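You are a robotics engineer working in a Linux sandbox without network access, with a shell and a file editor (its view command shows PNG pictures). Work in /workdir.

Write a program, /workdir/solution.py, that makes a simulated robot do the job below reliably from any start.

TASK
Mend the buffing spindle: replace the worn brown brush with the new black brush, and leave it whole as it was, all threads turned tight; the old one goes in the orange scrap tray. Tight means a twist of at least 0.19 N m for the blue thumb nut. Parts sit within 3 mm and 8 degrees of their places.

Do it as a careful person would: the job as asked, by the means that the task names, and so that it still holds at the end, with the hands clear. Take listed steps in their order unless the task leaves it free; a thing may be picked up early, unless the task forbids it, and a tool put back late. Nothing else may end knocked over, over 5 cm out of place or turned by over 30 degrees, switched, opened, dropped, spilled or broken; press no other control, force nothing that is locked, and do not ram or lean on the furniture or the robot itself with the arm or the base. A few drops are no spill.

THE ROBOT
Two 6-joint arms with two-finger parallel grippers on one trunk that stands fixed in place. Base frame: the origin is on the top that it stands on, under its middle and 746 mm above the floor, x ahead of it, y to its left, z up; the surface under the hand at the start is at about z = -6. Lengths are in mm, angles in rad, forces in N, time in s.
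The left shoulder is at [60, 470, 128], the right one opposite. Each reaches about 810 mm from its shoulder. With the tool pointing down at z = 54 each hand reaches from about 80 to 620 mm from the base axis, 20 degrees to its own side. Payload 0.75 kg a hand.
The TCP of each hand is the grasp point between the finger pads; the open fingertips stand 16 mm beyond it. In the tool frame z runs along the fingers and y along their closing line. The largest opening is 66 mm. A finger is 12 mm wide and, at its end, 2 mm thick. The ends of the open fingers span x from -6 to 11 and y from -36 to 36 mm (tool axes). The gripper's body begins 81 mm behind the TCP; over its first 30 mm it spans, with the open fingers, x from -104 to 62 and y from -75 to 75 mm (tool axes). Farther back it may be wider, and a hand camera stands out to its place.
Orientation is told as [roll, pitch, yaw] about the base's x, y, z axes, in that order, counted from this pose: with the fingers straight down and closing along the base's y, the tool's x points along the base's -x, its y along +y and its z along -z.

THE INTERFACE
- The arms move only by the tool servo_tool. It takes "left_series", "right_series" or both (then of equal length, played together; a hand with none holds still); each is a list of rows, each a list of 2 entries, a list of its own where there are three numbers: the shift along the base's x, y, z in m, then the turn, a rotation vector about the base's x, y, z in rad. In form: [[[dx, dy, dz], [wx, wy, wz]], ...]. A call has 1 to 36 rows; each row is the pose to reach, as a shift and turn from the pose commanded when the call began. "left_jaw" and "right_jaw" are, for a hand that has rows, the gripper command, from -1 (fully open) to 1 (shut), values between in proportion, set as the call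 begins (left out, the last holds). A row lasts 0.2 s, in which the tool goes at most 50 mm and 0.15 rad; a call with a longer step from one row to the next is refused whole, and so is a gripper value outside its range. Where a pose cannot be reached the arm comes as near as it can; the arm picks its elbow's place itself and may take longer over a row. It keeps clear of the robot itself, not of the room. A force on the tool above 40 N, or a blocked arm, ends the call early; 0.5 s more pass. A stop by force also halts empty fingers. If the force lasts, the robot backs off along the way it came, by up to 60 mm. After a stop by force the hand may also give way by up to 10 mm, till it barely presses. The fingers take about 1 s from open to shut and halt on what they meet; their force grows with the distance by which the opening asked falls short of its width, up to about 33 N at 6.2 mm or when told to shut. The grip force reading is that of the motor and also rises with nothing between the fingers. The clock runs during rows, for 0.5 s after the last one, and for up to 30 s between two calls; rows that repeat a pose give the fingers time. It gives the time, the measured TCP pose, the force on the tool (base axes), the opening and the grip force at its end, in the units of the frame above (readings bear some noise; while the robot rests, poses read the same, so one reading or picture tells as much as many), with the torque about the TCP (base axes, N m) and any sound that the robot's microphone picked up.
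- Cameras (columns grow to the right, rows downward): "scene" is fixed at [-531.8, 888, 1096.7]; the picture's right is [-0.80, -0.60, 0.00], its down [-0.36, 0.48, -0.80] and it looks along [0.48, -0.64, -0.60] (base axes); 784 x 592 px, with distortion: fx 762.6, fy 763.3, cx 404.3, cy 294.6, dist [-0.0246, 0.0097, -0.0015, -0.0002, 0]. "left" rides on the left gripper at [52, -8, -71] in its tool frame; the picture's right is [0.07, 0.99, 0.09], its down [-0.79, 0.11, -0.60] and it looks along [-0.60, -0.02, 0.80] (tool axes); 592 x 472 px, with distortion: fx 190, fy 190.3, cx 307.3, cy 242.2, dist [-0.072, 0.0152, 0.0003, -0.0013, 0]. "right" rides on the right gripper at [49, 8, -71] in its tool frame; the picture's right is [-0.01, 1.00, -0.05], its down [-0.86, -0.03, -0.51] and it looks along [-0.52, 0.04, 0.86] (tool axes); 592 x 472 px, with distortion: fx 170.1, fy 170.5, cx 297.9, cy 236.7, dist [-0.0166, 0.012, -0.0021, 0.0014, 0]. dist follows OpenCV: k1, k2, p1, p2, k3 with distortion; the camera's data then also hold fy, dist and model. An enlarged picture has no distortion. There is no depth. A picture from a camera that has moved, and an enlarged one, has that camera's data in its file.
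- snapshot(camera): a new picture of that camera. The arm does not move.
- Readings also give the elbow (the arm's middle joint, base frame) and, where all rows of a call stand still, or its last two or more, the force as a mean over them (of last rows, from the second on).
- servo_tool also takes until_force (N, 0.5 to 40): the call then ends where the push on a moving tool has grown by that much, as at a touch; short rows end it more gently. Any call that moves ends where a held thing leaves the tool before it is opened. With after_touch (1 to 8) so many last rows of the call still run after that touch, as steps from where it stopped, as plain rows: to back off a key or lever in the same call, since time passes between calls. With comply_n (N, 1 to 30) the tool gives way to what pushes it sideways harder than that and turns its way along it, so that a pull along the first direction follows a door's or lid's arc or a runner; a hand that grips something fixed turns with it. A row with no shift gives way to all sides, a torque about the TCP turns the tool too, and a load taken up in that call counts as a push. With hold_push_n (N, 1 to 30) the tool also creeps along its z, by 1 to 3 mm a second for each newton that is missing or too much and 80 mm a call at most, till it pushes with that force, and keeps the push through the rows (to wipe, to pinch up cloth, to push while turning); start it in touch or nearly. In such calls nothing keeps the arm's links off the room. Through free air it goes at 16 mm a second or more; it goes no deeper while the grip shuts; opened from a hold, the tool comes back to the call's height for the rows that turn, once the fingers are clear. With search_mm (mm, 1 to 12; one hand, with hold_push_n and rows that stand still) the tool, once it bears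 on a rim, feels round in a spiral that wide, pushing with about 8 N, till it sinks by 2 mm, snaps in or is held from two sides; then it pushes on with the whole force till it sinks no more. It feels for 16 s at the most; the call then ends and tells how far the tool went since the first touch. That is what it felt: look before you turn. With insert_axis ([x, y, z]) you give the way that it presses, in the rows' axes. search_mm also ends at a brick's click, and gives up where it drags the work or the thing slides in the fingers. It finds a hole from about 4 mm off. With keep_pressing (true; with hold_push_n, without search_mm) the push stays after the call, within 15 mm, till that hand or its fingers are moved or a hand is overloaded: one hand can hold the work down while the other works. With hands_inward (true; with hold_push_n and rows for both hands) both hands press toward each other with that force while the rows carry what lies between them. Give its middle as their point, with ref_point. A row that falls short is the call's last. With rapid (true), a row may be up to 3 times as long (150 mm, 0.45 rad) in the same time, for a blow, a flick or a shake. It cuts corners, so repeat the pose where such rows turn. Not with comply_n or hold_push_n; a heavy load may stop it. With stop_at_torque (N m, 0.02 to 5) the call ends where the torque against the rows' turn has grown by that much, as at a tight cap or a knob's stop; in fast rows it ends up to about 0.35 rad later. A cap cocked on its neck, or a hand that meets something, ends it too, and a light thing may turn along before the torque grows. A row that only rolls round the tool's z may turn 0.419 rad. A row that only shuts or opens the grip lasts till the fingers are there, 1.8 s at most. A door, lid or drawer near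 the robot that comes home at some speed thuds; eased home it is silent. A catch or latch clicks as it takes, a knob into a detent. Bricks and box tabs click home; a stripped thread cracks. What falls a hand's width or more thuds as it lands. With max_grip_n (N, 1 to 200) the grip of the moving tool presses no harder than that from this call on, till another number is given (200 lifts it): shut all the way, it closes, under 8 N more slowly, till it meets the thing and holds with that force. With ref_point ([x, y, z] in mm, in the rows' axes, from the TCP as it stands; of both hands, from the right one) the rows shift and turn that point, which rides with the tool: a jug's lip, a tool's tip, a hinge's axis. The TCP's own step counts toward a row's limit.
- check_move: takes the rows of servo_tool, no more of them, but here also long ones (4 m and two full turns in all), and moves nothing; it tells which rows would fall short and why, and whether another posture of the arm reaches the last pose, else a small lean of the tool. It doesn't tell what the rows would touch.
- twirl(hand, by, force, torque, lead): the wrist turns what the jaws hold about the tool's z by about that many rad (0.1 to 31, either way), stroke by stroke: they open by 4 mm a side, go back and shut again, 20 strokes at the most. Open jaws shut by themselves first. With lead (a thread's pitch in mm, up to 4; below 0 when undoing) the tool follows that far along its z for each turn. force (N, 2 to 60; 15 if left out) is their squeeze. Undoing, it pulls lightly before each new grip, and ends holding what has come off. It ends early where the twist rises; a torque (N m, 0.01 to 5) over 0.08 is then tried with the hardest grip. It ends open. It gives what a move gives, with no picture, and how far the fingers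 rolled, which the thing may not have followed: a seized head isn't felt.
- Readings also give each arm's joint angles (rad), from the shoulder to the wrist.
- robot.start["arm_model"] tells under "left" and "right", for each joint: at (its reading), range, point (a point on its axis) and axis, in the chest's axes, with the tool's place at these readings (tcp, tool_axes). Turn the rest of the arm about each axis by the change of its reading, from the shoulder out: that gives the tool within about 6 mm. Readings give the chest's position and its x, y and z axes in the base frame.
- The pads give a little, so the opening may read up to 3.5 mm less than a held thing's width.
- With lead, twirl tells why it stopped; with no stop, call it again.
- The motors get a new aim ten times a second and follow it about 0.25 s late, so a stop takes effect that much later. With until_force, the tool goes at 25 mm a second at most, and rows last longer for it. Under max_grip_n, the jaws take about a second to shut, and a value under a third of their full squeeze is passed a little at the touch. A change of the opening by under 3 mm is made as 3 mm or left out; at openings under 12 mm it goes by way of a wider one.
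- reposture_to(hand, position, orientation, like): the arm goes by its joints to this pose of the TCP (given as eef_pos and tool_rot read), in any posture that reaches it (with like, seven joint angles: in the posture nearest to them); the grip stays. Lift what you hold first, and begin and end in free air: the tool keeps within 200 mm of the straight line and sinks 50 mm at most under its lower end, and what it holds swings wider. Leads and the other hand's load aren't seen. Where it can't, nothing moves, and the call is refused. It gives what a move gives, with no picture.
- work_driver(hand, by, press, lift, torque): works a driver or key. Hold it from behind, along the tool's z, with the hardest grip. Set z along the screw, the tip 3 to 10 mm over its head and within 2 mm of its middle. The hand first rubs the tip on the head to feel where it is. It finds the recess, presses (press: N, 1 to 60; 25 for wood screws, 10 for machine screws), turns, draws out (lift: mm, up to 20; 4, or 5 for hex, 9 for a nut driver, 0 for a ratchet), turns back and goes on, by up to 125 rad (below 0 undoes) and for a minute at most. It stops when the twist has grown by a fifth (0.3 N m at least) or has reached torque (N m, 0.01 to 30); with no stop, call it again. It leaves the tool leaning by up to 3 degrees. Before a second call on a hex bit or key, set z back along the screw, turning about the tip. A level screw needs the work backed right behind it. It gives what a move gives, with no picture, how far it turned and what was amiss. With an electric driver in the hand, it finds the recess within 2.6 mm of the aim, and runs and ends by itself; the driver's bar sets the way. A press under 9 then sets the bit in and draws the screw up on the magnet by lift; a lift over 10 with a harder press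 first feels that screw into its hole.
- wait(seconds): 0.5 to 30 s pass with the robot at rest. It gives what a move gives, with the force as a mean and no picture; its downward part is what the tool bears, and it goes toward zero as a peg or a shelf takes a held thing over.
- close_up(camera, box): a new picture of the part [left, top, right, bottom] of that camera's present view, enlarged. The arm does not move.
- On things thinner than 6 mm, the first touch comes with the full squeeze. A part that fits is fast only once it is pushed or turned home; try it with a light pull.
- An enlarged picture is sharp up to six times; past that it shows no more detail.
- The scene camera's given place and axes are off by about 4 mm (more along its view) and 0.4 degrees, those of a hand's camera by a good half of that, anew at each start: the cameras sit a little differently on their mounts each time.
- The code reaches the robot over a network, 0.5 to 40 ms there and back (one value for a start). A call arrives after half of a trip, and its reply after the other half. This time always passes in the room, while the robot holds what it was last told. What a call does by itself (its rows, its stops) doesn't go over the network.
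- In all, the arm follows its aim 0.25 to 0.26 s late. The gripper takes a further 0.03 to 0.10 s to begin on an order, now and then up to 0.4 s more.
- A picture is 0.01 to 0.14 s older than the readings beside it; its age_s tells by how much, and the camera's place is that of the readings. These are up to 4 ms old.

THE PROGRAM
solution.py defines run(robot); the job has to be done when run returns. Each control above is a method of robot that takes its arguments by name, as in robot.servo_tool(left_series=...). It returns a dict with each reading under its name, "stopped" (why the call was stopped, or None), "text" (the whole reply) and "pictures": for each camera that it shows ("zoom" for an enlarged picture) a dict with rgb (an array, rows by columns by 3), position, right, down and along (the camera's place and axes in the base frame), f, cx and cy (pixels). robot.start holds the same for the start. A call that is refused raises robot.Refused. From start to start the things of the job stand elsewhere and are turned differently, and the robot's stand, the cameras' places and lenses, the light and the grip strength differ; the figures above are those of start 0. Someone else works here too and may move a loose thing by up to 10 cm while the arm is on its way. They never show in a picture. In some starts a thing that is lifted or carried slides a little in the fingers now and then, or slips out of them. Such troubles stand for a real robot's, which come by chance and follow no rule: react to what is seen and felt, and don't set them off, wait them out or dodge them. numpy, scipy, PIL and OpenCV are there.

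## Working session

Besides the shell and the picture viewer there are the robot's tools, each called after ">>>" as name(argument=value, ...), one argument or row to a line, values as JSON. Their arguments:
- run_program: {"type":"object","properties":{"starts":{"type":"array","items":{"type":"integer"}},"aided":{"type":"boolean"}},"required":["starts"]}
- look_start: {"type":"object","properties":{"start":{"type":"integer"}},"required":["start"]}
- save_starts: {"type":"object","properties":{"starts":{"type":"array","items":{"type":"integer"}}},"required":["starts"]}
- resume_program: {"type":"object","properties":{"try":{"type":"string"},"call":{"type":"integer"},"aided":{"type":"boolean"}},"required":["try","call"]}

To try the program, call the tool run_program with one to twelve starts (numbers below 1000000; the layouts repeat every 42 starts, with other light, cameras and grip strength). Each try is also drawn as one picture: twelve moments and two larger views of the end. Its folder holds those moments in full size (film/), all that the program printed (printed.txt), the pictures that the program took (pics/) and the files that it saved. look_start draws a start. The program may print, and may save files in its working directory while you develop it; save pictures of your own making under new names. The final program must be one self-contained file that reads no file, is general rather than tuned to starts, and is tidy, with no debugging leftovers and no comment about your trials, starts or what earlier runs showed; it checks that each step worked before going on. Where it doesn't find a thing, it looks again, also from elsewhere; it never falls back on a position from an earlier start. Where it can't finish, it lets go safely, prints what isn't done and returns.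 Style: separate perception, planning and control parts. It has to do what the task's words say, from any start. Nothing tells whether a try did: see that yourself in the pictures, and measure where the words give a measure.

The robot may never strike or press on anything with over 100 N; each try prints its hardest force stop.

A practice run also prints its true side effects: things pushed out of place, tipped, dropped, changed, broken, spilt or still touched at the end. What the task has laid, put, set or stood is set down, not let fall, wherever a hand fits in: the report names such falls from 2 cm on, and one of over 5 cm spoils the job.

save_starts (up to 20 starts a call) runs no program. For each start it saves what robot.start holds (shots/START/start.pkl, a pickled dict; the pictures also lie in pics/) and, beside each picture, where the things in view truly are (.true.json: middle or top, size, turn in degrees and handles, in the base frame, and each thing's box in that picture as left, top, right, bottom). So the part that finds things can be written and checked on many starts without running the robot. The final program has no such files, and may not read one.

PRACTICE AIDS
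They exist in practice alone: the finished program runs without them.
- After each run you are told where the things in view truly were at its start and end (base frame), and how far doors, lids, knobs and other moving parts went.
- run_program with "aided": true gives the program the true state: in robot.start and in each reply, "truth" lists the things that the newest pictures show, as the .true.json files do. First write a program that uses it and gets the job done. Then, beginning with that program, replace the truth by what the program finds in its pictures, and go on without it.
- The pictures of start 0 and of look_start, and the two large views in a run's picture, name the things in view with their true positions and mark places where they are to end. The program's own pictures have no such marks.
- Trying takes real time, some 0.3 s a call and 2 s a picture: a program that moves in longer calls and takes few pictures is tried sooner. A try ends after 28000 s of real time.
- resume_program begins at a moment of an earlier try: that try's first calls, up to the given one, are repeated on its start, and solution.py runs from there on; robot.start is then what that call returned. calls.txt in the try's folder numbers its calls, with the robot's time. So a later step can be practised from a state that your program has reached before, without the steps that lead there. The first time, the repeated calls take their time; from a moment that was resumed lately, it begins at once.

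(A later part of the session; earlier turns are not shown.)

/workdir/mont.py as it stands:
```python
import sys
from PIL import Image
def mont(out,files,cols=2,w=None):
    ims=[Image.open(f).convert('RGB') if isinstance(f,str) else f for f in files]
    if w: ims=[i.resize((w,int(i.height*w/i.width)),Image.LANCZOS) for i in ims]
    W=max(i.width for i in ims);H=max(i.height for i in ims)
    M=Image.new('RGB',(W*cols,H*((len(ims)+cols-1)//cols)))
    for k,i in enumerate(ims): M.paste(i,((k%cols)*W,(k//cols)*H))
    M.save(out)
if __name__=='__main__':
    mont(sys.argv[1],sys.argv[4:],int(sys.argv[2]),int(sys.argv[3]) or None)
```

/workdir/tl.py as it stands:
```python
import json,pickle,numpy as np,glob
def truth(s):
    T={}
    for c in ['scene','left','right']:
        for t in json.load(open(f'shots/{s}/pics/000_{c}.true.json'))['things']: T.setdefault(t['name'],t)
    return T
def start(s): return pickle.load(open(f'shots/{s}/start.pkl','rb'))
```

View /workdir/v/a.png

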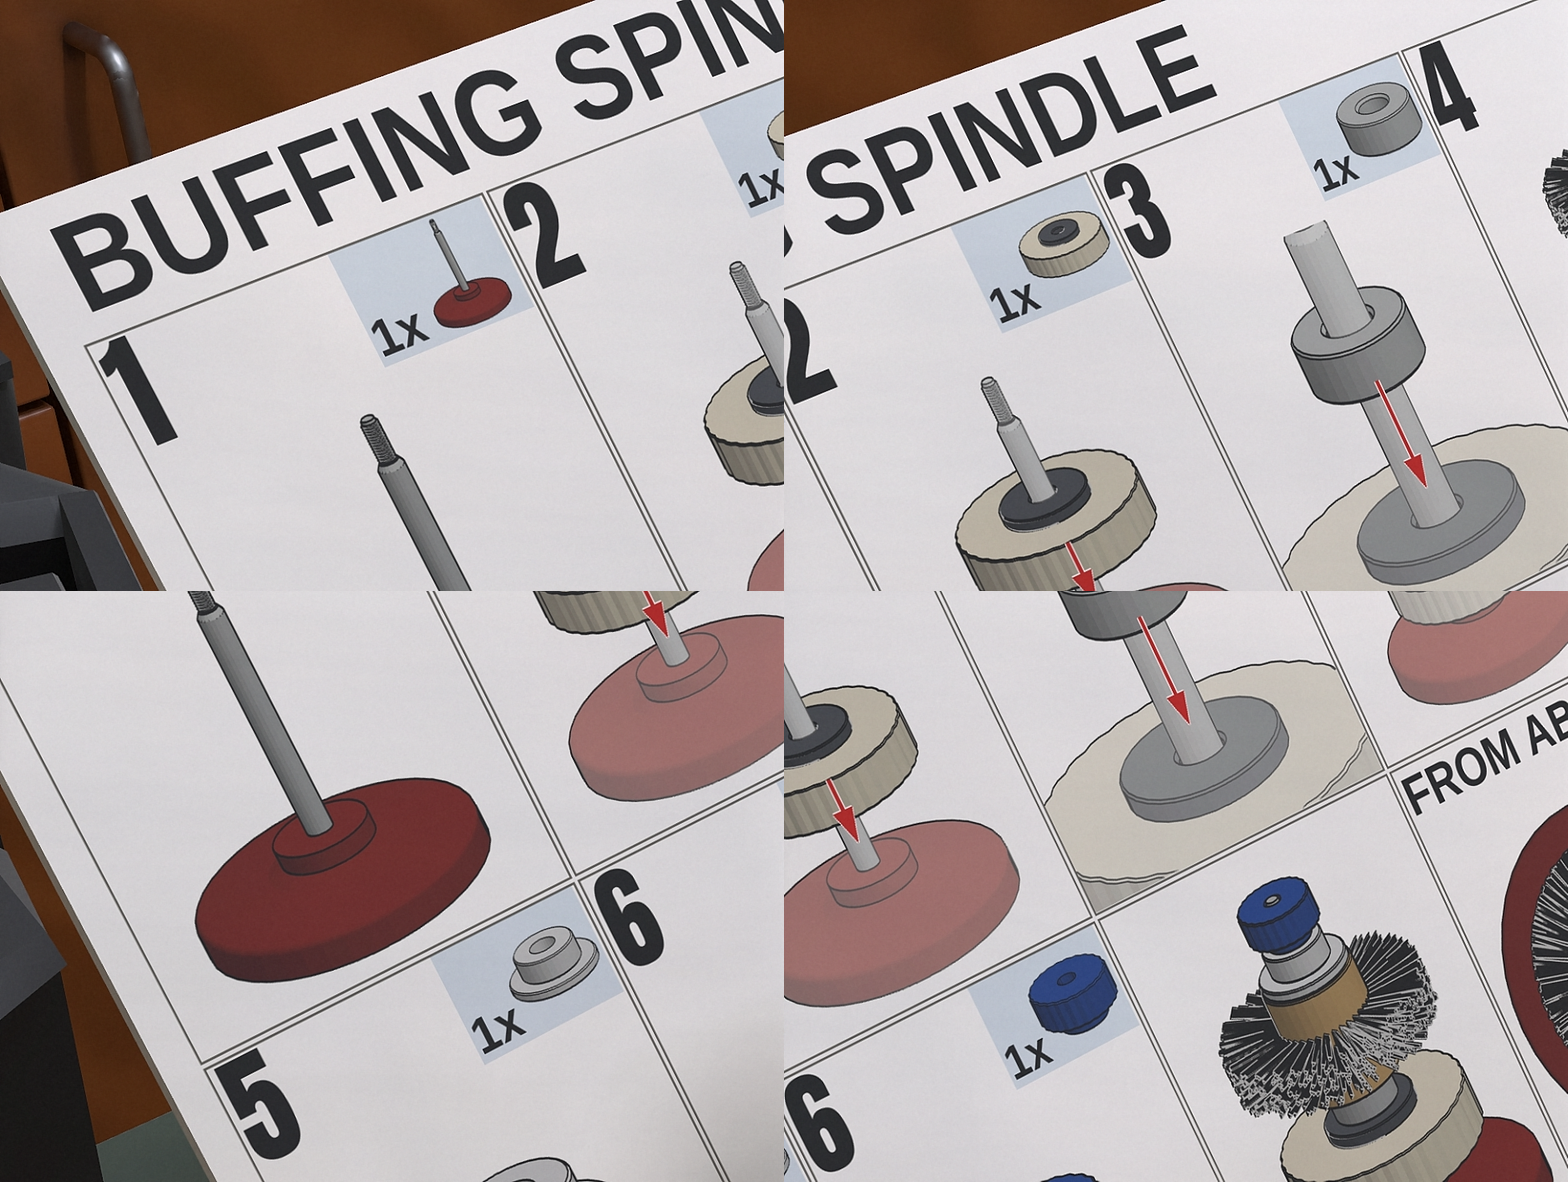

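View /workdir/v/b.png

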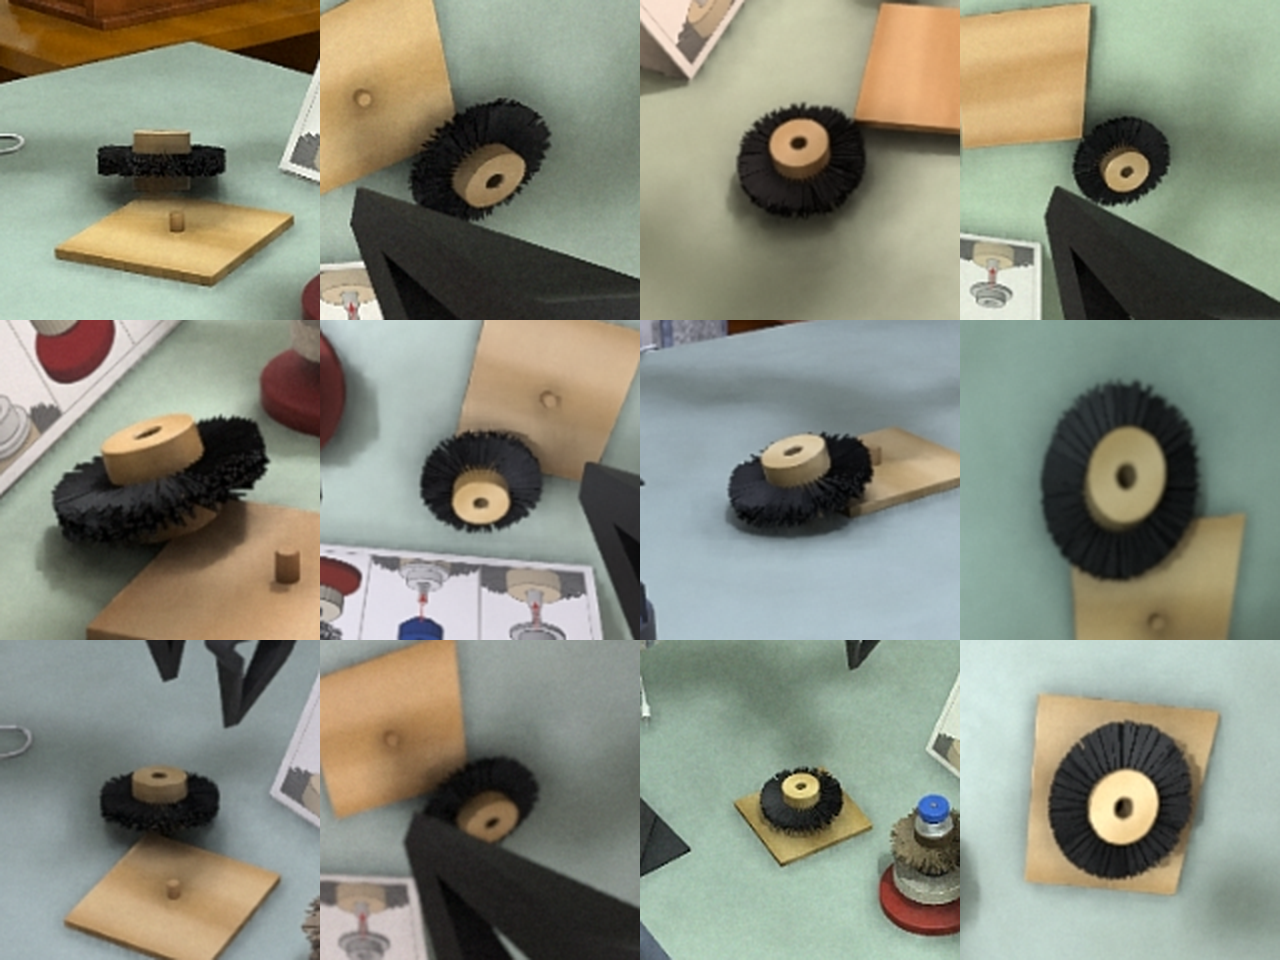

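```bash
cd /workdir; python3 -c "
from tl import *
for s in range(42):
    T=truth(s)
    d=lambda n,y: int(np.hypot(T[n]['centre'][0]-60,T[n]['centre'][1]-y))
    print(s,'sp L/R',d('buffing spindle',470),d('buffing spindle',-470),'new',d('new black brush',470),d('new black brush',-470),'tray',d('orange scrap tray',470),d('orange scrap tray',-470), end=' | ' if s%2==0 else '\n')
"
cat > solution.py <<'E'
import numpy as np, pickle
from scipy.spatial.transform import Rotation as Ro
R0=np.diag([-1.,1,-1])
def pose(o,h): return np.array(o[h+'_eef_pos']),Ro.from_euler('xyz',o[h+'_tool_rot']).as_matrix()@R0
def run(robot):
    o=robot.start
    T={t['name']:t for t in o['truth']}
    sp=np.array(T['blue thumb nut']['centre'])
    h='left'
    def rel(d,w=(0,0,0),n=None,hold=0,**k):
        d=np.array(d,float);w=np.array(w,float)
        n=n or int(max(1,np.ceil(np.linalg.norm(d)/25),np.ceil(np.linalg.norm(w)/0.1)))
        rows=[[list(d/1000*(i+1)/n),list(w*(i+1)/n)] for i in range(n)]
        rows+=[rows[-1]]*hold
        r=robot.servo_tool(**{h+'_series':rows},**k)
        print(d.round(1),w.round(3),'->',r['clock'],r[h+'_eef_pos'],r[h+'_tool_rot'],r[h+'_wrist_force'],r[h+'_moment'],r[h+'_joint angles'],r['stopped'],list(r['pictures']))
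        return r
    p,R=pose(o,h)
    o=rel(sp+[0,0,80]-p,Ro.from_matrix(R0@R.T).as_rotvec())
    print(o['text']); print(list(o))
    o=rel([0,0,0],hold=3)
    for ax in range(3):
        for sg in [1,1,1,1,1,1,-1,-1,-1,-1,-1,-1]:
            o=rel(np.eye(3)[ax]*sg)
    o=robot.snapshot(camera='left'); print(o['text'],list(o))
    o=robot.close_up(camera='left',box=[200,130,400,290]); print(o['text'],list(o),{k:(v if k!='rgb' else v.shape) for k,v in o['pictures']['zoom'].items()})
    o=rel([0,0,0],hold=5,left_jaw=1)
    o=robot.close_up(camera='left',box=[200,130,400,290])
    o=rel([0,0,0],hold=5,left_jaw=0);print(o['left_width'],o['left_grasp_force'])
    o=robot.close_up(camera='left',box=[200,130,400,290])
    print(robot.check_move(left_series=[[[0.1,-0.15,0],[0,0,0]]]))
E
```

```text
0 sp L/R 614 532 new 429 649 tray 804 279 | 1 sp L/R 393 646 new 292 864 tray 634 450
2 sp L/R 483 537 new 427 665 tray 777 374 | 3 sp L/R 564 441 new 469 585 tray 853 229
4 sp L/R 517 652 new 297 893 tray 619 444 | 5 sp L/R 544 624 new 393 756 tray 687 366
6 sp L/R 415 576 new 282 844 tray 660 424 | 7 sp L/R 479 657 new 303 823 tray 631 522
8 sp L/R 453 531 new 382 807 tray 695 383 | 9 sp L/R 497 544 new 344 757 tray 712 400
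10 sp L/R 420 640 new 386 810 tray 654 441 | 11 sp L/R 440 664 new 280 832 tray 672 424
12 sp L/R 600 468 new 459 786 tray 824 328 | 13 sp L/R 585 515 new 444 750 tray 778 292
14 sp L/R 507 617 new 337 876 tray 656 448 | 15 sp L/R 446 610 new 330 806 tray 699 442
16 sp L/R 462 558 new 406 798 tray 671 375 | 17 sp L/R 589 410 new 435 683 tray 814 259
18 sp L/R 488 527 new 377 832 tray 682 414 | 19 sp L/R 408 633 new 238 846 tray 685 496
20 sp L/R 445 547 new 368 821 tray 632 422 | 21 sp L/R 524 494 new 350 726 tray 777 374
22 sp L/R 443 592 new 389 867 tray 678 384 | 23 sp L/R 497 657 new 304 768 tray 683 436
24 sp L/R 573 534 new 470 724 tray 841 319 | 25 sp L/R 598 486 new 462 661 tray 784 377
26 sp L/R 482 682 new 318 903 tray 655 428 | 27 sp L/R 460 584 new 416 837 tray 765 375
28 sp L/R 502 616 new 279 736 tray 666 411 | 29 sp L/R 482 620 new 389 833 tray 687 447
30 sp L/R 387 638 new 331 854 tray 664 476 | 31 sp L/R 571 422 new 415 674 tray 796 298
32 sp L/R 586 531 new 494 710 tray 791 326 | 33 sp L/R 482 629 new 287 798 tray 712 393
34 sp L/R 541 625 new 372 704 tray 747 390 | 35 sp L/R 553 527 new 382 761 tray 772 400
36 sp L/R 418 641 new 307 807 tray 692 437 | 37 sp L/R 499 621 new 390 764 tray 714 424
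38 sp L/R 638 454 new 521 582 tray 849 238 | 39 sp L/R 570 571 new 411 719 tray 751 378
40 sp L/R 549 452 new 445 678 tray 784 278 | 41 sp L/R 517 607 new 281 737 tray 702 397
```

>>> run_program(
  starts=[1],
  aided=true,
)

```text
start 1: the program ran to its end; ended at 35 s after 45 calls; force stops 0; side effects: none; picture: runs/006_start1/film.png
truly, at the start (base frame, mm): buffing spindle middle [274.0, 140.0, 69.0], turned -93.0 degrees; cotton buffing wheel middle [274.0, 140.0, 40.0], turned -93.0 degrees; steel spacer middle [274.0, 140.0, 60.0], turned -93.0 degrees; new black brush middle [328.0, 352.0, 28.0], turned -42.0 degrees; clamp flange middle [274.0, 140.0, 117.0], turned -93.0 degrees; blue thumb nut middle [274.0, 140.0, 133.0], turned 117.0 degrees; worn brown brush middle [274.0, 140.0, 88.0], turned -93.0 degrees; scrap top [325.0, -106.0, 0.0], turned -63.0 degrees; orange scrap tray middle [325.0, -106.0, 11.0], turned -63.0 degrees; brush board middle [295.0, 362.0, 8.0], turned -67.0 degrees; leaflet middle [583.0, 160.0, 129.0], turned -87.0 degrees
truly, at the end (base frame, mm): buffing spindle middle [274.0, 140.0, 69.0], turned -93.0 degrees; cotton buffing wheel middle [274.0, 140.0, 40.0], turned -93.0 degrees; steel spacer middle [274.0, 140.0, 60.0], turned -93.0 degrees; new black brush middle [328.0, 352.0, 28.0], turned -42.0 degrees; clamp flange middle [274.0, 140.0, 117.0], turned -93.0 degrees; blue thumb nut middle [274.0, 140.0, 133.0], turned 117.0 degrees; worn brown brush middle [274.0, 140.0, 88.0], turned -93.0 degrees; scrap top [325.0, -106.0, 0.0], turned -63.0 degrees; orange scrap tray middle [325.0, -106.0, 11.0], turned -63.0 degrees; brush board middle [295.0, 362.0, 8.0], turned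 -67.0 degrees; leaflet middle [583.0, 160.0, 129.0], turned -87.0 degrees
long': array([ 0.5053,  0.0346, -0.8623]), 'f': 622.2, 'cx': 327.5, 'cy': 276.0, 'age_s': 0.05, 'rgb': (476, 592, 3)}
[0. 0. 0.] [0. 0. 0.] -> 32.5 [274.5, 139.7, 215.2] [0.001, -0.007, 0.0] [0.4, -1.2, 2.8] [-0.01, 0.07, 0.01] [0.997, 0.113, 0.0, 1.473, -0.005, 1.553, 0.997] None []
[0. 0. 0.] [0. 0. 0.] -> 34.7 [273.8, 139.5, 214.9] [0.0, -0.004, 0.0] [0.8, -2.4, 3.8] [0.26, 0.03, -0.01] [0.997, 0.113, 0.0, 1.473, -0.002, 1.553, 0.997] None []
33.0 0.1
{'stopped': None, 'text': 'left hand would fall short: row 1 (row 1: the arm would meet the other arm; short by 119.0 mm and 0.0 rad; no clear posture reaches the last pose from here; it does with the tool turned by [-0.524, 0.0, 0.0] rad about the base axes)', 'left hand would fall short': 'row 1 (row 1: the arm would meet the other arm; short by 119.0 mm and 0.0 rad; no clear posture reaches the last pose from here; it does with the tool turned by [-0.524, 0.0, 0.0] rad about the base axes)', 'truth': [{'name': 'buffing spindle', 'centre': [274.0, 140.0, 69.0], 'size': [127.0, 127.0, 144.0], 'yaw': -93.0, 'tilt': 0, 'foot_top_z': [-3.0, 141.0]}, {'name': 'cotton buffing wheel', 'centre': [274.0, 140.0, 40.0], 'size': [92.0, 92.0, 29.0], 'yaw': -93.0, 'tilt': 0, 'foot_top_z': [25.0, 54.0]}, {'name': 'steel spacer', 'centre': [274.0, 140.0, 60.0], 'size': [31.0, 31.0, 11.0], 'yaw': -93.0, 'tilt': 0, 'foot_top_z': [54.0, 66.0]}, {'name': 'new black brush', 'centre': [328.0, 352.0, 28.0], 'size': [98.0, 98.0, 44.0], 'yaw': -42.0, 'tilt': 1, 'foot_top_z': [4.0, 51.0]}, {'name': 'clamp flange', 'centre': [274.0, 140.0, 117.0], 'size': [42.0, 42.0, 13.0], 'yaw': -93.0, 'tilt': 0, 'foot_top_z': [110.0, 123.0]}, {'name': 'blue thumb nut', 'centre': [274.0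, 140.0, 133.0], 'size': [35.0, 35.0, 16.0], 'yaw': 117.0, 'tilt': 0, 'foot_top_z': [125.0, 141.0]}, {'name': 'worn brown brush', 'centre': [274.0, 140.0, 88.0], 'size': [98.0, 98.0, 44.0], 'yaw': -93.0, 'tilt': 0, 'foot_top_z': [66.0, 110.0]}, {'name': 'scrap', 'top': [325.0, -106.0, 0.0], 'size': [153.0, 140.0], 'yaw': -63.0}, {'name': 'orange scrap tray', 'centre': [325.0, -106.0, 11.0], 'size': [159.0, 145.0, 28.0], 'yaw': -63.0, 'tilt': 0, 'foot_top_z': [-3.0, 25.0]}, {'name': 'brush board', 'centre': [295.0, 362.0, 8.0], 'size': [125.0, 125.0, 22.0], 'yaw': -67.0, 'tilt': 0, 'foot_top_z': [-3.0, 19.0]}, {'name': 'leaflet', 'centre': [583.0, 160.0, 129.0], 'size': [420.0, 193.0, 265.0], 'yaw': -87.0, 'tilt': 0, 'foot_top_z': [-3.0, 262.0]}], 'pictures': {}}
```

```bash
cd /workdir; cut -c1-230 runs/006_start1/printed.txt | head -70; ls runs/006_start1/pics; python3 mont.py v/a.png 2 0 runs/006_start1/pics/0[1-9]*.png runs/006_start1/pics/00[1-9]*.png 2>/dev/null || python3 mont.py v/a.png 2 0 $(ls runs/006_start1/pics/*.png | tail -4)
```

```text
[ -56.9 -114.8  -58.6] [-0.007 -0.012  0.002] -> 1.9 [273.0, 145.1, 212.4] [0.007, 0.005, 0.0] [-4.0, 6.1, -1.4] [0.16, 0.18, 0.02] [0.99, 0.105, 0.0, 1.492, 0.002, 1.553, 0.99] None []
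clock: 1.9
left_eef_pos: [273.0, 145.1, 212.4]
left_tool_rot: [0.007, 0.005, 0.0]
left_wrist_force: [-4.0, 6.1, -1.4]
left_moment: [0.16, 0.18, 0.02]
left_width: 66.0
left_grasp_force: 0.2
left_joint angles: [0.99, 0.105, 0.0, 1.492, 0.002, 1.553, 0.99]
left_elbow: [110.1, 394.0, 420.0]
right_eef_pos: [290.5, -23.1, 266.1]
right_tool_rot: [-0.002, 0.002, 0.005]
right_wrist_force: [1.3, 2.6, -2.1]
right_moment: [-0.21, 0.15, 0.05]
right_width: 66.0
right_grasp_force: 0.0
right_joint angles: [1.094, 0.773, 0.0, 0.215, 0.002, 2.154, 1.089]
right_elbow: [176.0, -246.0, 300.9]
left joints allow a turn about the tool's z of: [4.014, -1.92]
chest position: [0.1, 0.2, 128.0]
chest axes: [[1.0, 0.0, 0.0], [0.0, 1.0, 0.0], [0.0, 0.0, 1.0]]
['stopped', 'text', 'clock', 'left_eef_pos', 'left_tool_rot', 'left_wrist_force', 'left_moment', 'left_width', 'left_grasp_force', 'left_joint angles', 'left_elbow', 'right_eef_pos', 'right_tool_rot', 'right_wrist_force', 'right_m
[0. 0. 0.] [0. 0. 0.] -> 3.2 [273.7, 144.3, 212.6] [0.005, -0.002, -0.002] [-2.5, 4.0, -0.7] [0.13, 0.19, 0.0] [0.991, 0.105, 0.0, 1.492, -0.003, 1.55, 0.99] None []
[1. 0. 0.] [0. 0. 0.] -> 4.0 [274.0, 143.9, 211.9] [0.007, 0.0, -0.002] [-2.9, 5.7, -2.6] [0.13, 0.16, 0.01] [0.991, 0.106, 0.0, 1.492, -0.003, 1.548, 0.99] None []
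[1. 0. 0.] [0. 0. 0.] -> 4.7 [274.0, 143.9, 211.8] [0.007, 0.0, -0.002] [-4.0, 5.9, -2.0] [0.15, 0.14, -0.05] [0.991, 0.106, 0.0, 1.492, -0.003, 1.548, 0.99] None []
[1. 0. 0.] [0. 0. 0.] -> 5.4 [274.2, 143.6, 211.6] [0.007, 0.0, -0.002] [-4.1, 5.9, -2.3] [0.05, 0.12, 0.03] [0.991, 0.108, 0.0, 1.492, -0.003, 1.548, 0.99] None []
[1. 0. 0.] [0. 0. 0.] -> 6.2 [274.8, 142.6, 211.6] [0.005, -0.002, -0.002] [-4.4, 6.1, -2.7] [0.04, 0.12, 0.02] [0.991, 0.112, 0.0, 1.487, -0.003, 1.548, 0.99] None []
[1. 0. 0.] [0. 0. 0.] -> 6.9 [275.5, 141.7, 212.6] [0.003, -0.004, -0.002] [-4.4, 6.3, -2.4] [-0.08, -0.01, 0.02] [0.991, 0.112, 0.0, 1.482, -0.003, 1.548, 0.99] None []
[1. 0. 0.] [0. 0. 0.] -> 7.7 [276.3, 141.3, 212.1] [0.003, -0.004, -0.002] [-4.0, 5.1, -2.1] [-0.04, 0.05, 0.07] [0.991, 0.115, 0.0, 1.48, -0.003, 1.548, 0.99] None []
[-1. -0. -0.] [0. 0. 0.] -> 8.4 [276.3, 141.2, 212.2] [0.002, -0.003, -0.002] [-3.8, 7.4, -4.1] [-0.12, -0.01, -0.01] [0.991, 0.115, 0.0, 1.478, -0.003, 1.548, 0.99] None []
[-1. -0. -0.] [0. 0. 0.] -> 9.1 [276.3, 141.2, 212.2] [0.002, -0.003, -0.002] [-1.8, 2.1, -0.2] [0.06, 0.11, 0.02] [0.991, 0.115, 0.0, 1.478, -0.003, 1.548, 0.99] None []
[-1. -0. -0.] [0. 0. 0.] -> 9.9 [276.3, 141.2, 212.2] [0.002, -0.003, -0.002] [-0.2, -0.4, 0.7] [0.14, 0.13, -0.01] [0.991, 0.115, 0.0, 1.478, -0.003, 1.548, 0.99] None []
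[-1. -0. -0.] [0. 0. 0.] -> 10.6 [275.3, 140.2, 212.3] [0.002, -0.003, -0.002] [1.0, -1.7, 3.0] [0.11, 0.16, 0.01] [0.995, 0.115, 0.0, 1.478, -0.003, 1.548, 0.993] None []
[-1. -0. -0.] [0. 0. 0.] -> 11.4 [274.2, 139.7, 212.3] [0.002, -0.003, 0.0] [-0.1, -0.1, -0.2] [-0.01, 0.05, 0.0] [0.997, 0.115, 0.0, 1.478, -0.003, 1.548, 0.995] None []
[-1. -0. -0.] [0. 0. 0.] -> 12.1 [274.1, 139.7, 212.3] [0.002, -0.003, 0.0] [1.3, -1.4, 0.4] [-0.02, 0.06, -0.01] [0.997, 0.115, 0.0, 1.478, -0.003, 1.548, 0.997] None []
[0. 1. 0.] [0. 0. 0.] -> 12.8 [274.1, 139.7, 212.3] [0.002, -0.003, 0.0] [2.1, -1.8, 1.5] [-0.02, 0.06, 0.02] [0.997, 0.115, 0.0, 1.478, -0.003, 1.548, 0.997] None []
[0. 1. 0.] [0. 0. 0.] -> 13.6 [273.8, 140.1, 211.6] [0.004, -0.001, 0.0] [2.3, -5.1, 3.1] [0.06, 0.07, 0.04] [0.997, 0.115, 0.0, 1.482, -0.003, 1.548, 0.997] None []
[0. 1. 0.] [0. 0. 0.] -> 14.3 [273.5, 140.7, 210.7] [0.007, 0.0, 0.0] [3.3, -5.5, 2.6] [0.02, 0.13, -0.01] [0.997, 0.115, 0.0, 1.484, -0.003, 1.548, 0.997] None []
[0. 1. 0.] [0. 0. 0.] -> 15.1 [273.1, 141.1, 209.8] [0.009, 0.002, 0.0] [5.1, -6.4, 1.6] [0.08, 0.1, -0.01] [0.997, 0.115, 0.0, 1.487, -0.003, 1.548, 0.997] None []
[0. 1. 0.] [0. 0. 0.] -> 15.8 [273.3, 142.6, 207.9] [0.014, 0.003, 0.0] [3.7, -8.2, 1.9] [0.08, 0.15, 0.0] [0.995, 0.115, 0.0, 1.494, -0.003, 1.548, 0.993] None []
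[0. 1. 0.] [0. 0. 0.] -> 16.6 [273.8, 143.8, 208.2] [0.014, 0.003, -0.002] [4.8, -8.7, 2.8] [0.08, 0.12, -0.01] [0.993, 0.113, 0.0, 1.496, -0.003, 1.548, 0.991] None []
[-0. -1. -0.] [0. 0. 0.] -> 17.3 [273.8, 143.9, 208.2] [0.014, 0.003, -0.002] [2.4, -5.0, 0.6] [0.04, 0.11, -0.04] [0.993, 0.113, 0.0, 1.496, -0.003, 1.548, 0.991] None []
[-0. -1. -0.] [0. 0. 0.] -> 18.0 [273.8, 143.9, 208.2] [0.014, 0.003, -0.002] [0.6, 0.1, -1.8] [-0.03, 0.06, 0.0] [0.993, 0.113, 0.0, 1.496, -0.003, 1.548, 0.991] None []
[-0. -1. -0.] [0. 0. 0.] -> 18.8 [273.8, 143.9, 208.2] [0.014, 0.003, -0.002] [1.3, -2.4, 0.9] [0.13, 0.14, 0.03] [0.993, 0.113, 0.0, 1.496, -0.003, 1.548, 0.991] None []
[-0. -1. -0.] [0. 0. 0.] -> 19.5 [273.9, 143.9, 208.2] [0.014, 0.003, -0.002] [-0.8, 0.9, -1.2] [0.09, 0.14, 0.0] [0.993, 0.113, 0.0, 1.496, -0.003, 1.548, 0.991] None []
[-0. -1. -0.] [0. 0. 0.] -> 20.2 [273.5, 143.4, 208.2] [0.014, 0.003, -0.002] [-0.6, 0.1, -0.4] [0.14, 0.18, -0.01] [0.993, 0.113, 0.0, 1.496, -0.003, 1.546, 0.991] None []
[-0. -1. -0.] [0. 0. 0.] -> 21.0 [273.1, 142.9, 208.2] [0.014, 0.003, 0.0] [-1.0, 2.4, -2.8] [-0.03, 0.06, 0.0] [0.995, 0.113, 0.0, 1.496, -0.003, 1.546, 0.993] None []
[0. 0. 1.] [0. 0. 0.] -> 21.7 [272.9, 142.4, 208.7] [0.012, 0.003, 0.0] [-2.1, 3.6, -3.6] [-0.15, -0.02, -0.05] [0.997, 0.113, 0.0, 1.494, -0.003, 1.546, 0.995] None []
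[0. 0. 1.] [0. 0. 0.] -> 22.5 [272.9, 141.9, 210.3] [0.009, 0.0, 0.0] [-2.4, 4.0, -4.1] [-0.24, -0.06, 0.0] [0.997, 0.113, 0.0, 1.489, -0.003, 1.548, 0.997] None []
[0. 0. 1.] [0. 0. 0.] -> 23.2 [273.2, 141.1, 212.4] [0.007, 0.0, 0.0] [-1.1, 2.9, -4.1] [-0.25, -0.05, -0.02] [0.997, 0.113, 0.0, 1.482, -0.003, 1.553, 0.997] None []
[0. 0. 1.] [0. 0. 0.] -> 24.0 [273.1, 141.4, 212.9] [0.009, 0.0, 0.0] [-1.8, 3.0, -4.4] [-0.23, -0.08, -0.01] [0.997, 0.113, 0.0, 1.48, -0.003, 1.557, 0.997] None []
[0. 0. 1.] [0. 0. 0.] -> 24.7 [273.2, 140.8, 215.1] [0.007, -0.002, 0.0] [-3.1, 4.8, -4.0] [-0.21, -0.05, 0.04] [0.997, 0.113, 0.0, 1.473, -0.003, 1.56, 0.997] None []
[0. 0. 1.] [0. 0. 0.] -> 25.4 [273.0, 141.1, 215.1] [0.007, 0.0, 0.0] [-2.2, 3.9, -3.9] [-0.22, -0.03, 0.0] [0.997, 0.113, 0.0, 1.473, -0.003, 1.562, 0.997] None []
[-0. -0. -1.] [0. 0. 0.] -> 26.2 [273.0, 141.1, 215.1] [0.007, 0.0, 0.0] [-1.5, 4.0, -4.4] [-0.22, -0.05, 0.01] [0.997, 0.113, 0.0, 1.473, -0.003, 1.562, 0.997] None []
[-0. -0. -1.] [0. 0. 0.] -> 26.9 [273.0, 141.1, 215.1] [0.007, 0.0, 0.0] [-1.6, 3.7, -2.3] [-0.01, 0.07, 0.01] [0.997, 0.113, 0.0, 1.473, -0.003, 1.562, 0.997] None []
[-0. -0. -1.] [0. 0. 0.] -> 27.7 [273.2, 140.8, 215.1] [0.005, -0.002, 0.0] [-1.0, 1.2, 1.2] [0.14, 0.14, 0.01] [0.997, 0.113, 0.0, 1.473, -0.003, 1.56, 0.997] None []
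[-0. -0. -1.] [0. 0. 0.] -> 28.4 [273.9, 140.6, 215.0] [0.003, -0.004, 0.0] [-0.5, 0.1, 0.7] [0.15, 0.16, 0.02] [0.997, 0.113, 0.0, 1.473, -0.003, 1.557, 0.997] None []
[-0. -0. -1.] [0. 0. 0.] -> 29.2 [273.9, 140.6, 215.0] [0.003, -0.004, 0.0] [0.1, -0.2, 0.5] [0.13, 0.2, 0.03] [0.997, 0.113, 0.0, 1.473, -0.003, 1.557, 0.997] None []
[-0. -0. -1.] [0. 0. 0.] -> 29.9 [274.2, 139.5, 215.2] [0.0, -0.006, 0.0] [1.5, -1.9, 3.5] [0.16, 0.15, 0.02] [0.997, 0.113, 0.0, 1.473, -0.003, 1.553, 0.997] None []
taken ['stopped', 'text', 'taken', 'truth', 'pictures']
2.92 times; it has an f, cx and cy of its own ['stopped', 'text', '2.92 times; it has an f, cx and cy of its own', 'truth', 'pictures'] {'position': array([224. , 140.8, 286.4]), 'right': array([-0.0556,  0.9984,  0.0076]), 'down'
[0. 0. 0.] [0. 0. 0.] -> 32.5 [274.5, 139.7, 215.2] [0.001, -0.007, 0.0] [0.4, -1.2, 2.8] [-0.01, 0.07, 0.01] [0.997, 0.113, 0.0, 1.473, -0.005, 1.553, 0.997] None []
[0. 0. 0.] [0. 0. 0.] -> 34.7 [273.8, 139.5, 214.9] [0.0, -0.004, 0.0] [0.8, -2.4, 3.8] [0.26, 0.03, -0.01] [0.997, 0.113, 0.0, 1.473, -0.002, 1.553, 0.997] None []
33.0 0.1
{'stopped': None, 'text': 'left hand would fall short: row 1 (row 1: the arm would meet the other arm; short by 119.0 mm and 0.0 rad; no clear posture reaches the last pose from here; it does with the tool turned by [-0.524, 0.0, 
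000_left.json
000_left.png
000_right.json
000_right.png
000_scene.json
000_scene.png
044_left.json
044_left.png
045_zoom.json
045_zoom.png
048_zoom.json
048_zoom.png
050_zoom.json
050_zoom.png
```

View /workdir/v/a.png

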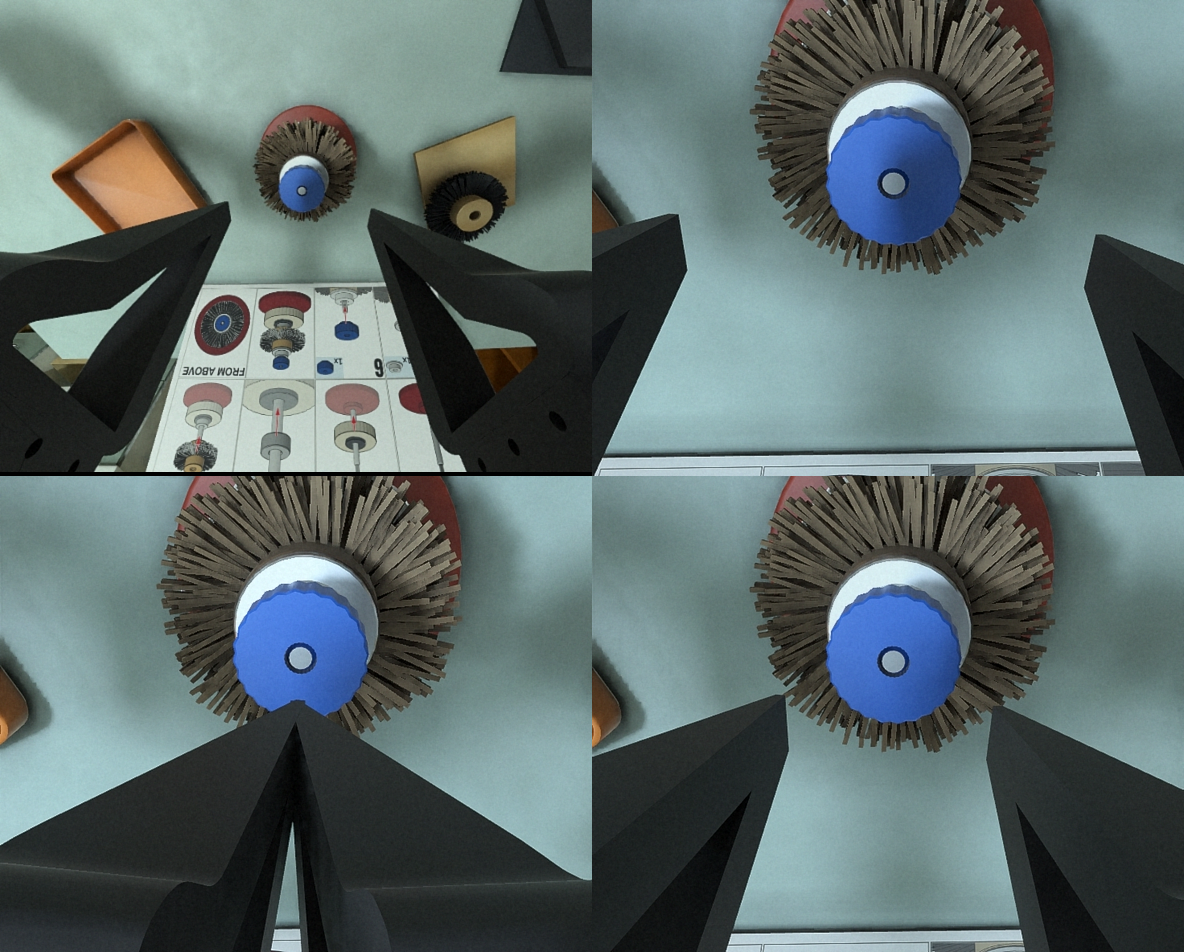

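```bash
cd /workdir; cat > solution.py <<'E'
import numpy as np, pickle
from scipy.spatial.transform import Rotation as Ro
R0=np.diag([-1.,1,-1])
def pose(o,h): return np.array(o[h+'_eef_pos']),Ro.from_euler('xyz',o[h+'_tool_rot']).as_matrix()@R0
def run(robot):
    o=robot.start
    T={t['name']:t for t in o['truth']}
    sp=np.array(T['blue thumb nut']['centre'])
    cmd={h:pose(o,h) for h in('left','right')}
    log=[]
    def go(h,p,e,hold=1,**k):
        R=Ro.from_euler('xyz',e).as_matrix()@R0
        p=np.array(p,float)
        d=p-cmd[h][0];w=Ro.from_matrix(R@cmd[h][1].T).as_rotvec()
        n=int(max(1,np.ceil(np.linalg.norm(d)/30),np.ceil(np.linalg.norm(w)/0.13)))
        rows=[[list(d/1000*(i+1)/n),list(w*(i+1)/n)] for i in range(n)]
        rows+=[rows[-1]]*hold
        r=robot.servo_tool(**{h+'_series':rows},**k)
        cmd[h]=(p,R)
        if r['stopped']: print(r['stopped'])
        return r
    def shot(h,p,e):
        r=go(h,p,e); s=robot.snapshot(camera=h)
        r.pop('truth',None)
        log.append(dict(h=h,cmd=cmd[h],r=r,pic=s['pictures'][h]))
    rng=np.random.default_rng(1)
    go('right',[200,-400,300],[0,0,0])
    for h,sg in(('left',1),('right',-1)):
        for z in (220,160,100,60): shot(h,sp+[0,0,z],[0,0,0])
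        for y in (0.3,0.6,0.9,0.6,0.3,0,-0.3,-0.6,-0.9,-0.6,-0.3,0): shot(h,sp+[0,0,60],[0,0,y])
        for ax in range(3):
            for s in (1,-1):
                go(h,sp+[0,0,60]+np.eye(3)[ax]*s*20,[0,0,0]); shot(h,sp+[0,0,60],[0,0,0])
        for i in range(22):
            p=[rng.uniform(170,360),sg*rng.uniform(30,330),rng.uniform(200,300)]
            shot(h,p,[rng.uniform(-.3,.3),rng.uniform(-.3,.2),rng.uniform(-.5,.5)-sg*0.3])
        go(h,[200,sg*400,300],[0,0,0])
    pickle.dump(dict(start=robot.start,log=log),open('log.pkl','wb'))
E
```

```text
(no output)
```

>>> run_program(
  starts=[8,21],
  aided=true,
)

```text
start 8: the program ran to its end; ended at 162 s after 191 calls; force stops 0; side effects: none; picture: runs/007_start8/film.png
truly, at the start (base frame, mm): buffing spindle middle [206.0, 41.0, 66.0], turned -144.0 degrees; cotton buffing wheel middle [206.0, 41.0, 38.0], turned -144.0 degrees; new black brush middle [386.0, 269.0, 26.0], turned 23.0 degrees; clamp flange middle [206.0, 41.0, 112.0], turned -144.0 degrees; blue thumb nut middle [206.0, 41.0, 128.0], turned -144.0 degrees; worn brown brush middle [206.0, 41.0, 85.0], turned -144.0 degrees; scrap top [310.0, -179.0, 0.0], turned -92.0 degrees; brush board middle [354.0, 242.0, 7.0], turned -110.0 degrees; orange scrap tray middle [310.0, -179.0, 12.0], turned -92.0 degrees; leaflet middle [569.0, -36.0, 129.0], turned -97.0 degrees; red plug middle [197.0, -444.0, 2.0], turned 28.0 degrees; red lead middle [286.0, -481.0, -1.0]
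truly, at the end (base frame, mm): buffing spindle middle [206.0, 41.0, 66.0], turned -144.0 degrees; cotton buffing wheel middle [206.0, 41.0, 38.0], turned -144.0 degrees; new black brush middle [386.0, 269.0, 26.0], turned 23.0 degrees; clamp flange middle [206.0, 41.0, 112.0], turned -144.0 degrees; blue thumb nut middle [206.0, 41.0, 128.0], turned -144.0 degrees; worn brown brush middle [206.0, 41.0, 85.0], turned -144.0 degrees; scrap top [310.0, -179.0, 0.0], turned -92.0 degrees; red plug middle [197.0, -444.0, 2.0], turned 28.0 degrees; red plug middle [224.0, -561.0, 2.0], turned 131.0 degrees; red lead middle [286.0, -481.0, -1.0]; white plug middle [261.0, 562.0, 2.0], turned -111.0 degrees; white lead middle [365.0, 552.0, -2.0]; brush board middle [354.0, 242.0, 7.0], turned -110.0 degrees; white plug middle [305.0, 627.0, 2.0], turned -137.0 degrees; orange scrap tray middle [310.0, -179.0, 12.0], turned -92.0 degrees

start 21: the program ran to its end; ended at 165 s after 191 calls; force stops 0; side effects: none; picture: runs/007_start21/film.png
truly, at the start (base frame, mm): buffing spindle middle [256.0, -16.0, 63.0], turned -128.0 degrees; cotton buffing wheel middle [256.0, -16.0, 35.0], turned -128.0 degrees; new black brush middle [301.0, 215.0, 23.0], turned -112.0 degrees; clamp flange middle [256.0, -16.0, 109.0], turned -128.0 degrees; blue thumb nut middle [256.0, -16.0, 124.0], turned 0.0 degrees; worn brown brush middle [256.0, -16.0, 81.0], turned -128.0 degrees; scrap top [361.0, -247.0, -2.0], turned -92.0 degrees; orange scrap tray middle [361.0, -247.0, 9.0], turned -92.0 degrees; brush board middle [353.0, 239.0, 4.0], turned -70.0 degrees; red lead middle [352.0, -454.0, -4.0]; leaflet middle [605.0, -47.0, 126.0], turned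 -89.0 degrees; red plug middle [245.0, -516.0, 0.0], turned 131.0 degrees; red plug middle [363.0, -543.0, 0.0], turned 174.0 degrees
truly, at the end (base frame, mm): buffing spindle middle [256.0, -17.0, 63.0], turned -128.0 degrees; cotton buffing wheel middle [256.0, -17.0, 35.0], turned -128.0 degrees; steel spacer middle [256.0, -17.0, 55.0], turned -129.0 degrees; new black brush middle [301.0, 215.0, 23.0], turned -112.0 degrees; clamp flange middle [256.0, -17.0, 109.0], turned -69.0 degrees; blue thumb nut middle [256.0, -17.0, 125.0], turned 89.0 degrees; worn brown brush middle [256.0, -17.0, 81.0], turned -69.0 degrees; scrap top [361.0, -247.0, -2.0], turned -92.0 degrees; white plug middle [191.0, 524.0, 0.0], turned -61.0 degrees; white plug middle [176.0, 552.0, 0.0], turned -171.0 degrees; white lead middle [266.0, 583.0, -4.0]; red plug middle [245.0, -516.0, 0.0], turned 131.0 degrees; brush board middle [353.0, 239.0, 4.0], turned -70.0 degrees; red lead middle [352.0, -454.0, -4.0]; red plug middle [363.0, -543.0, 0.0], turned 174.0 degrees; orange scrap tray middle [361.0, -247.0, 9.0], turned -92.0 degrees
```

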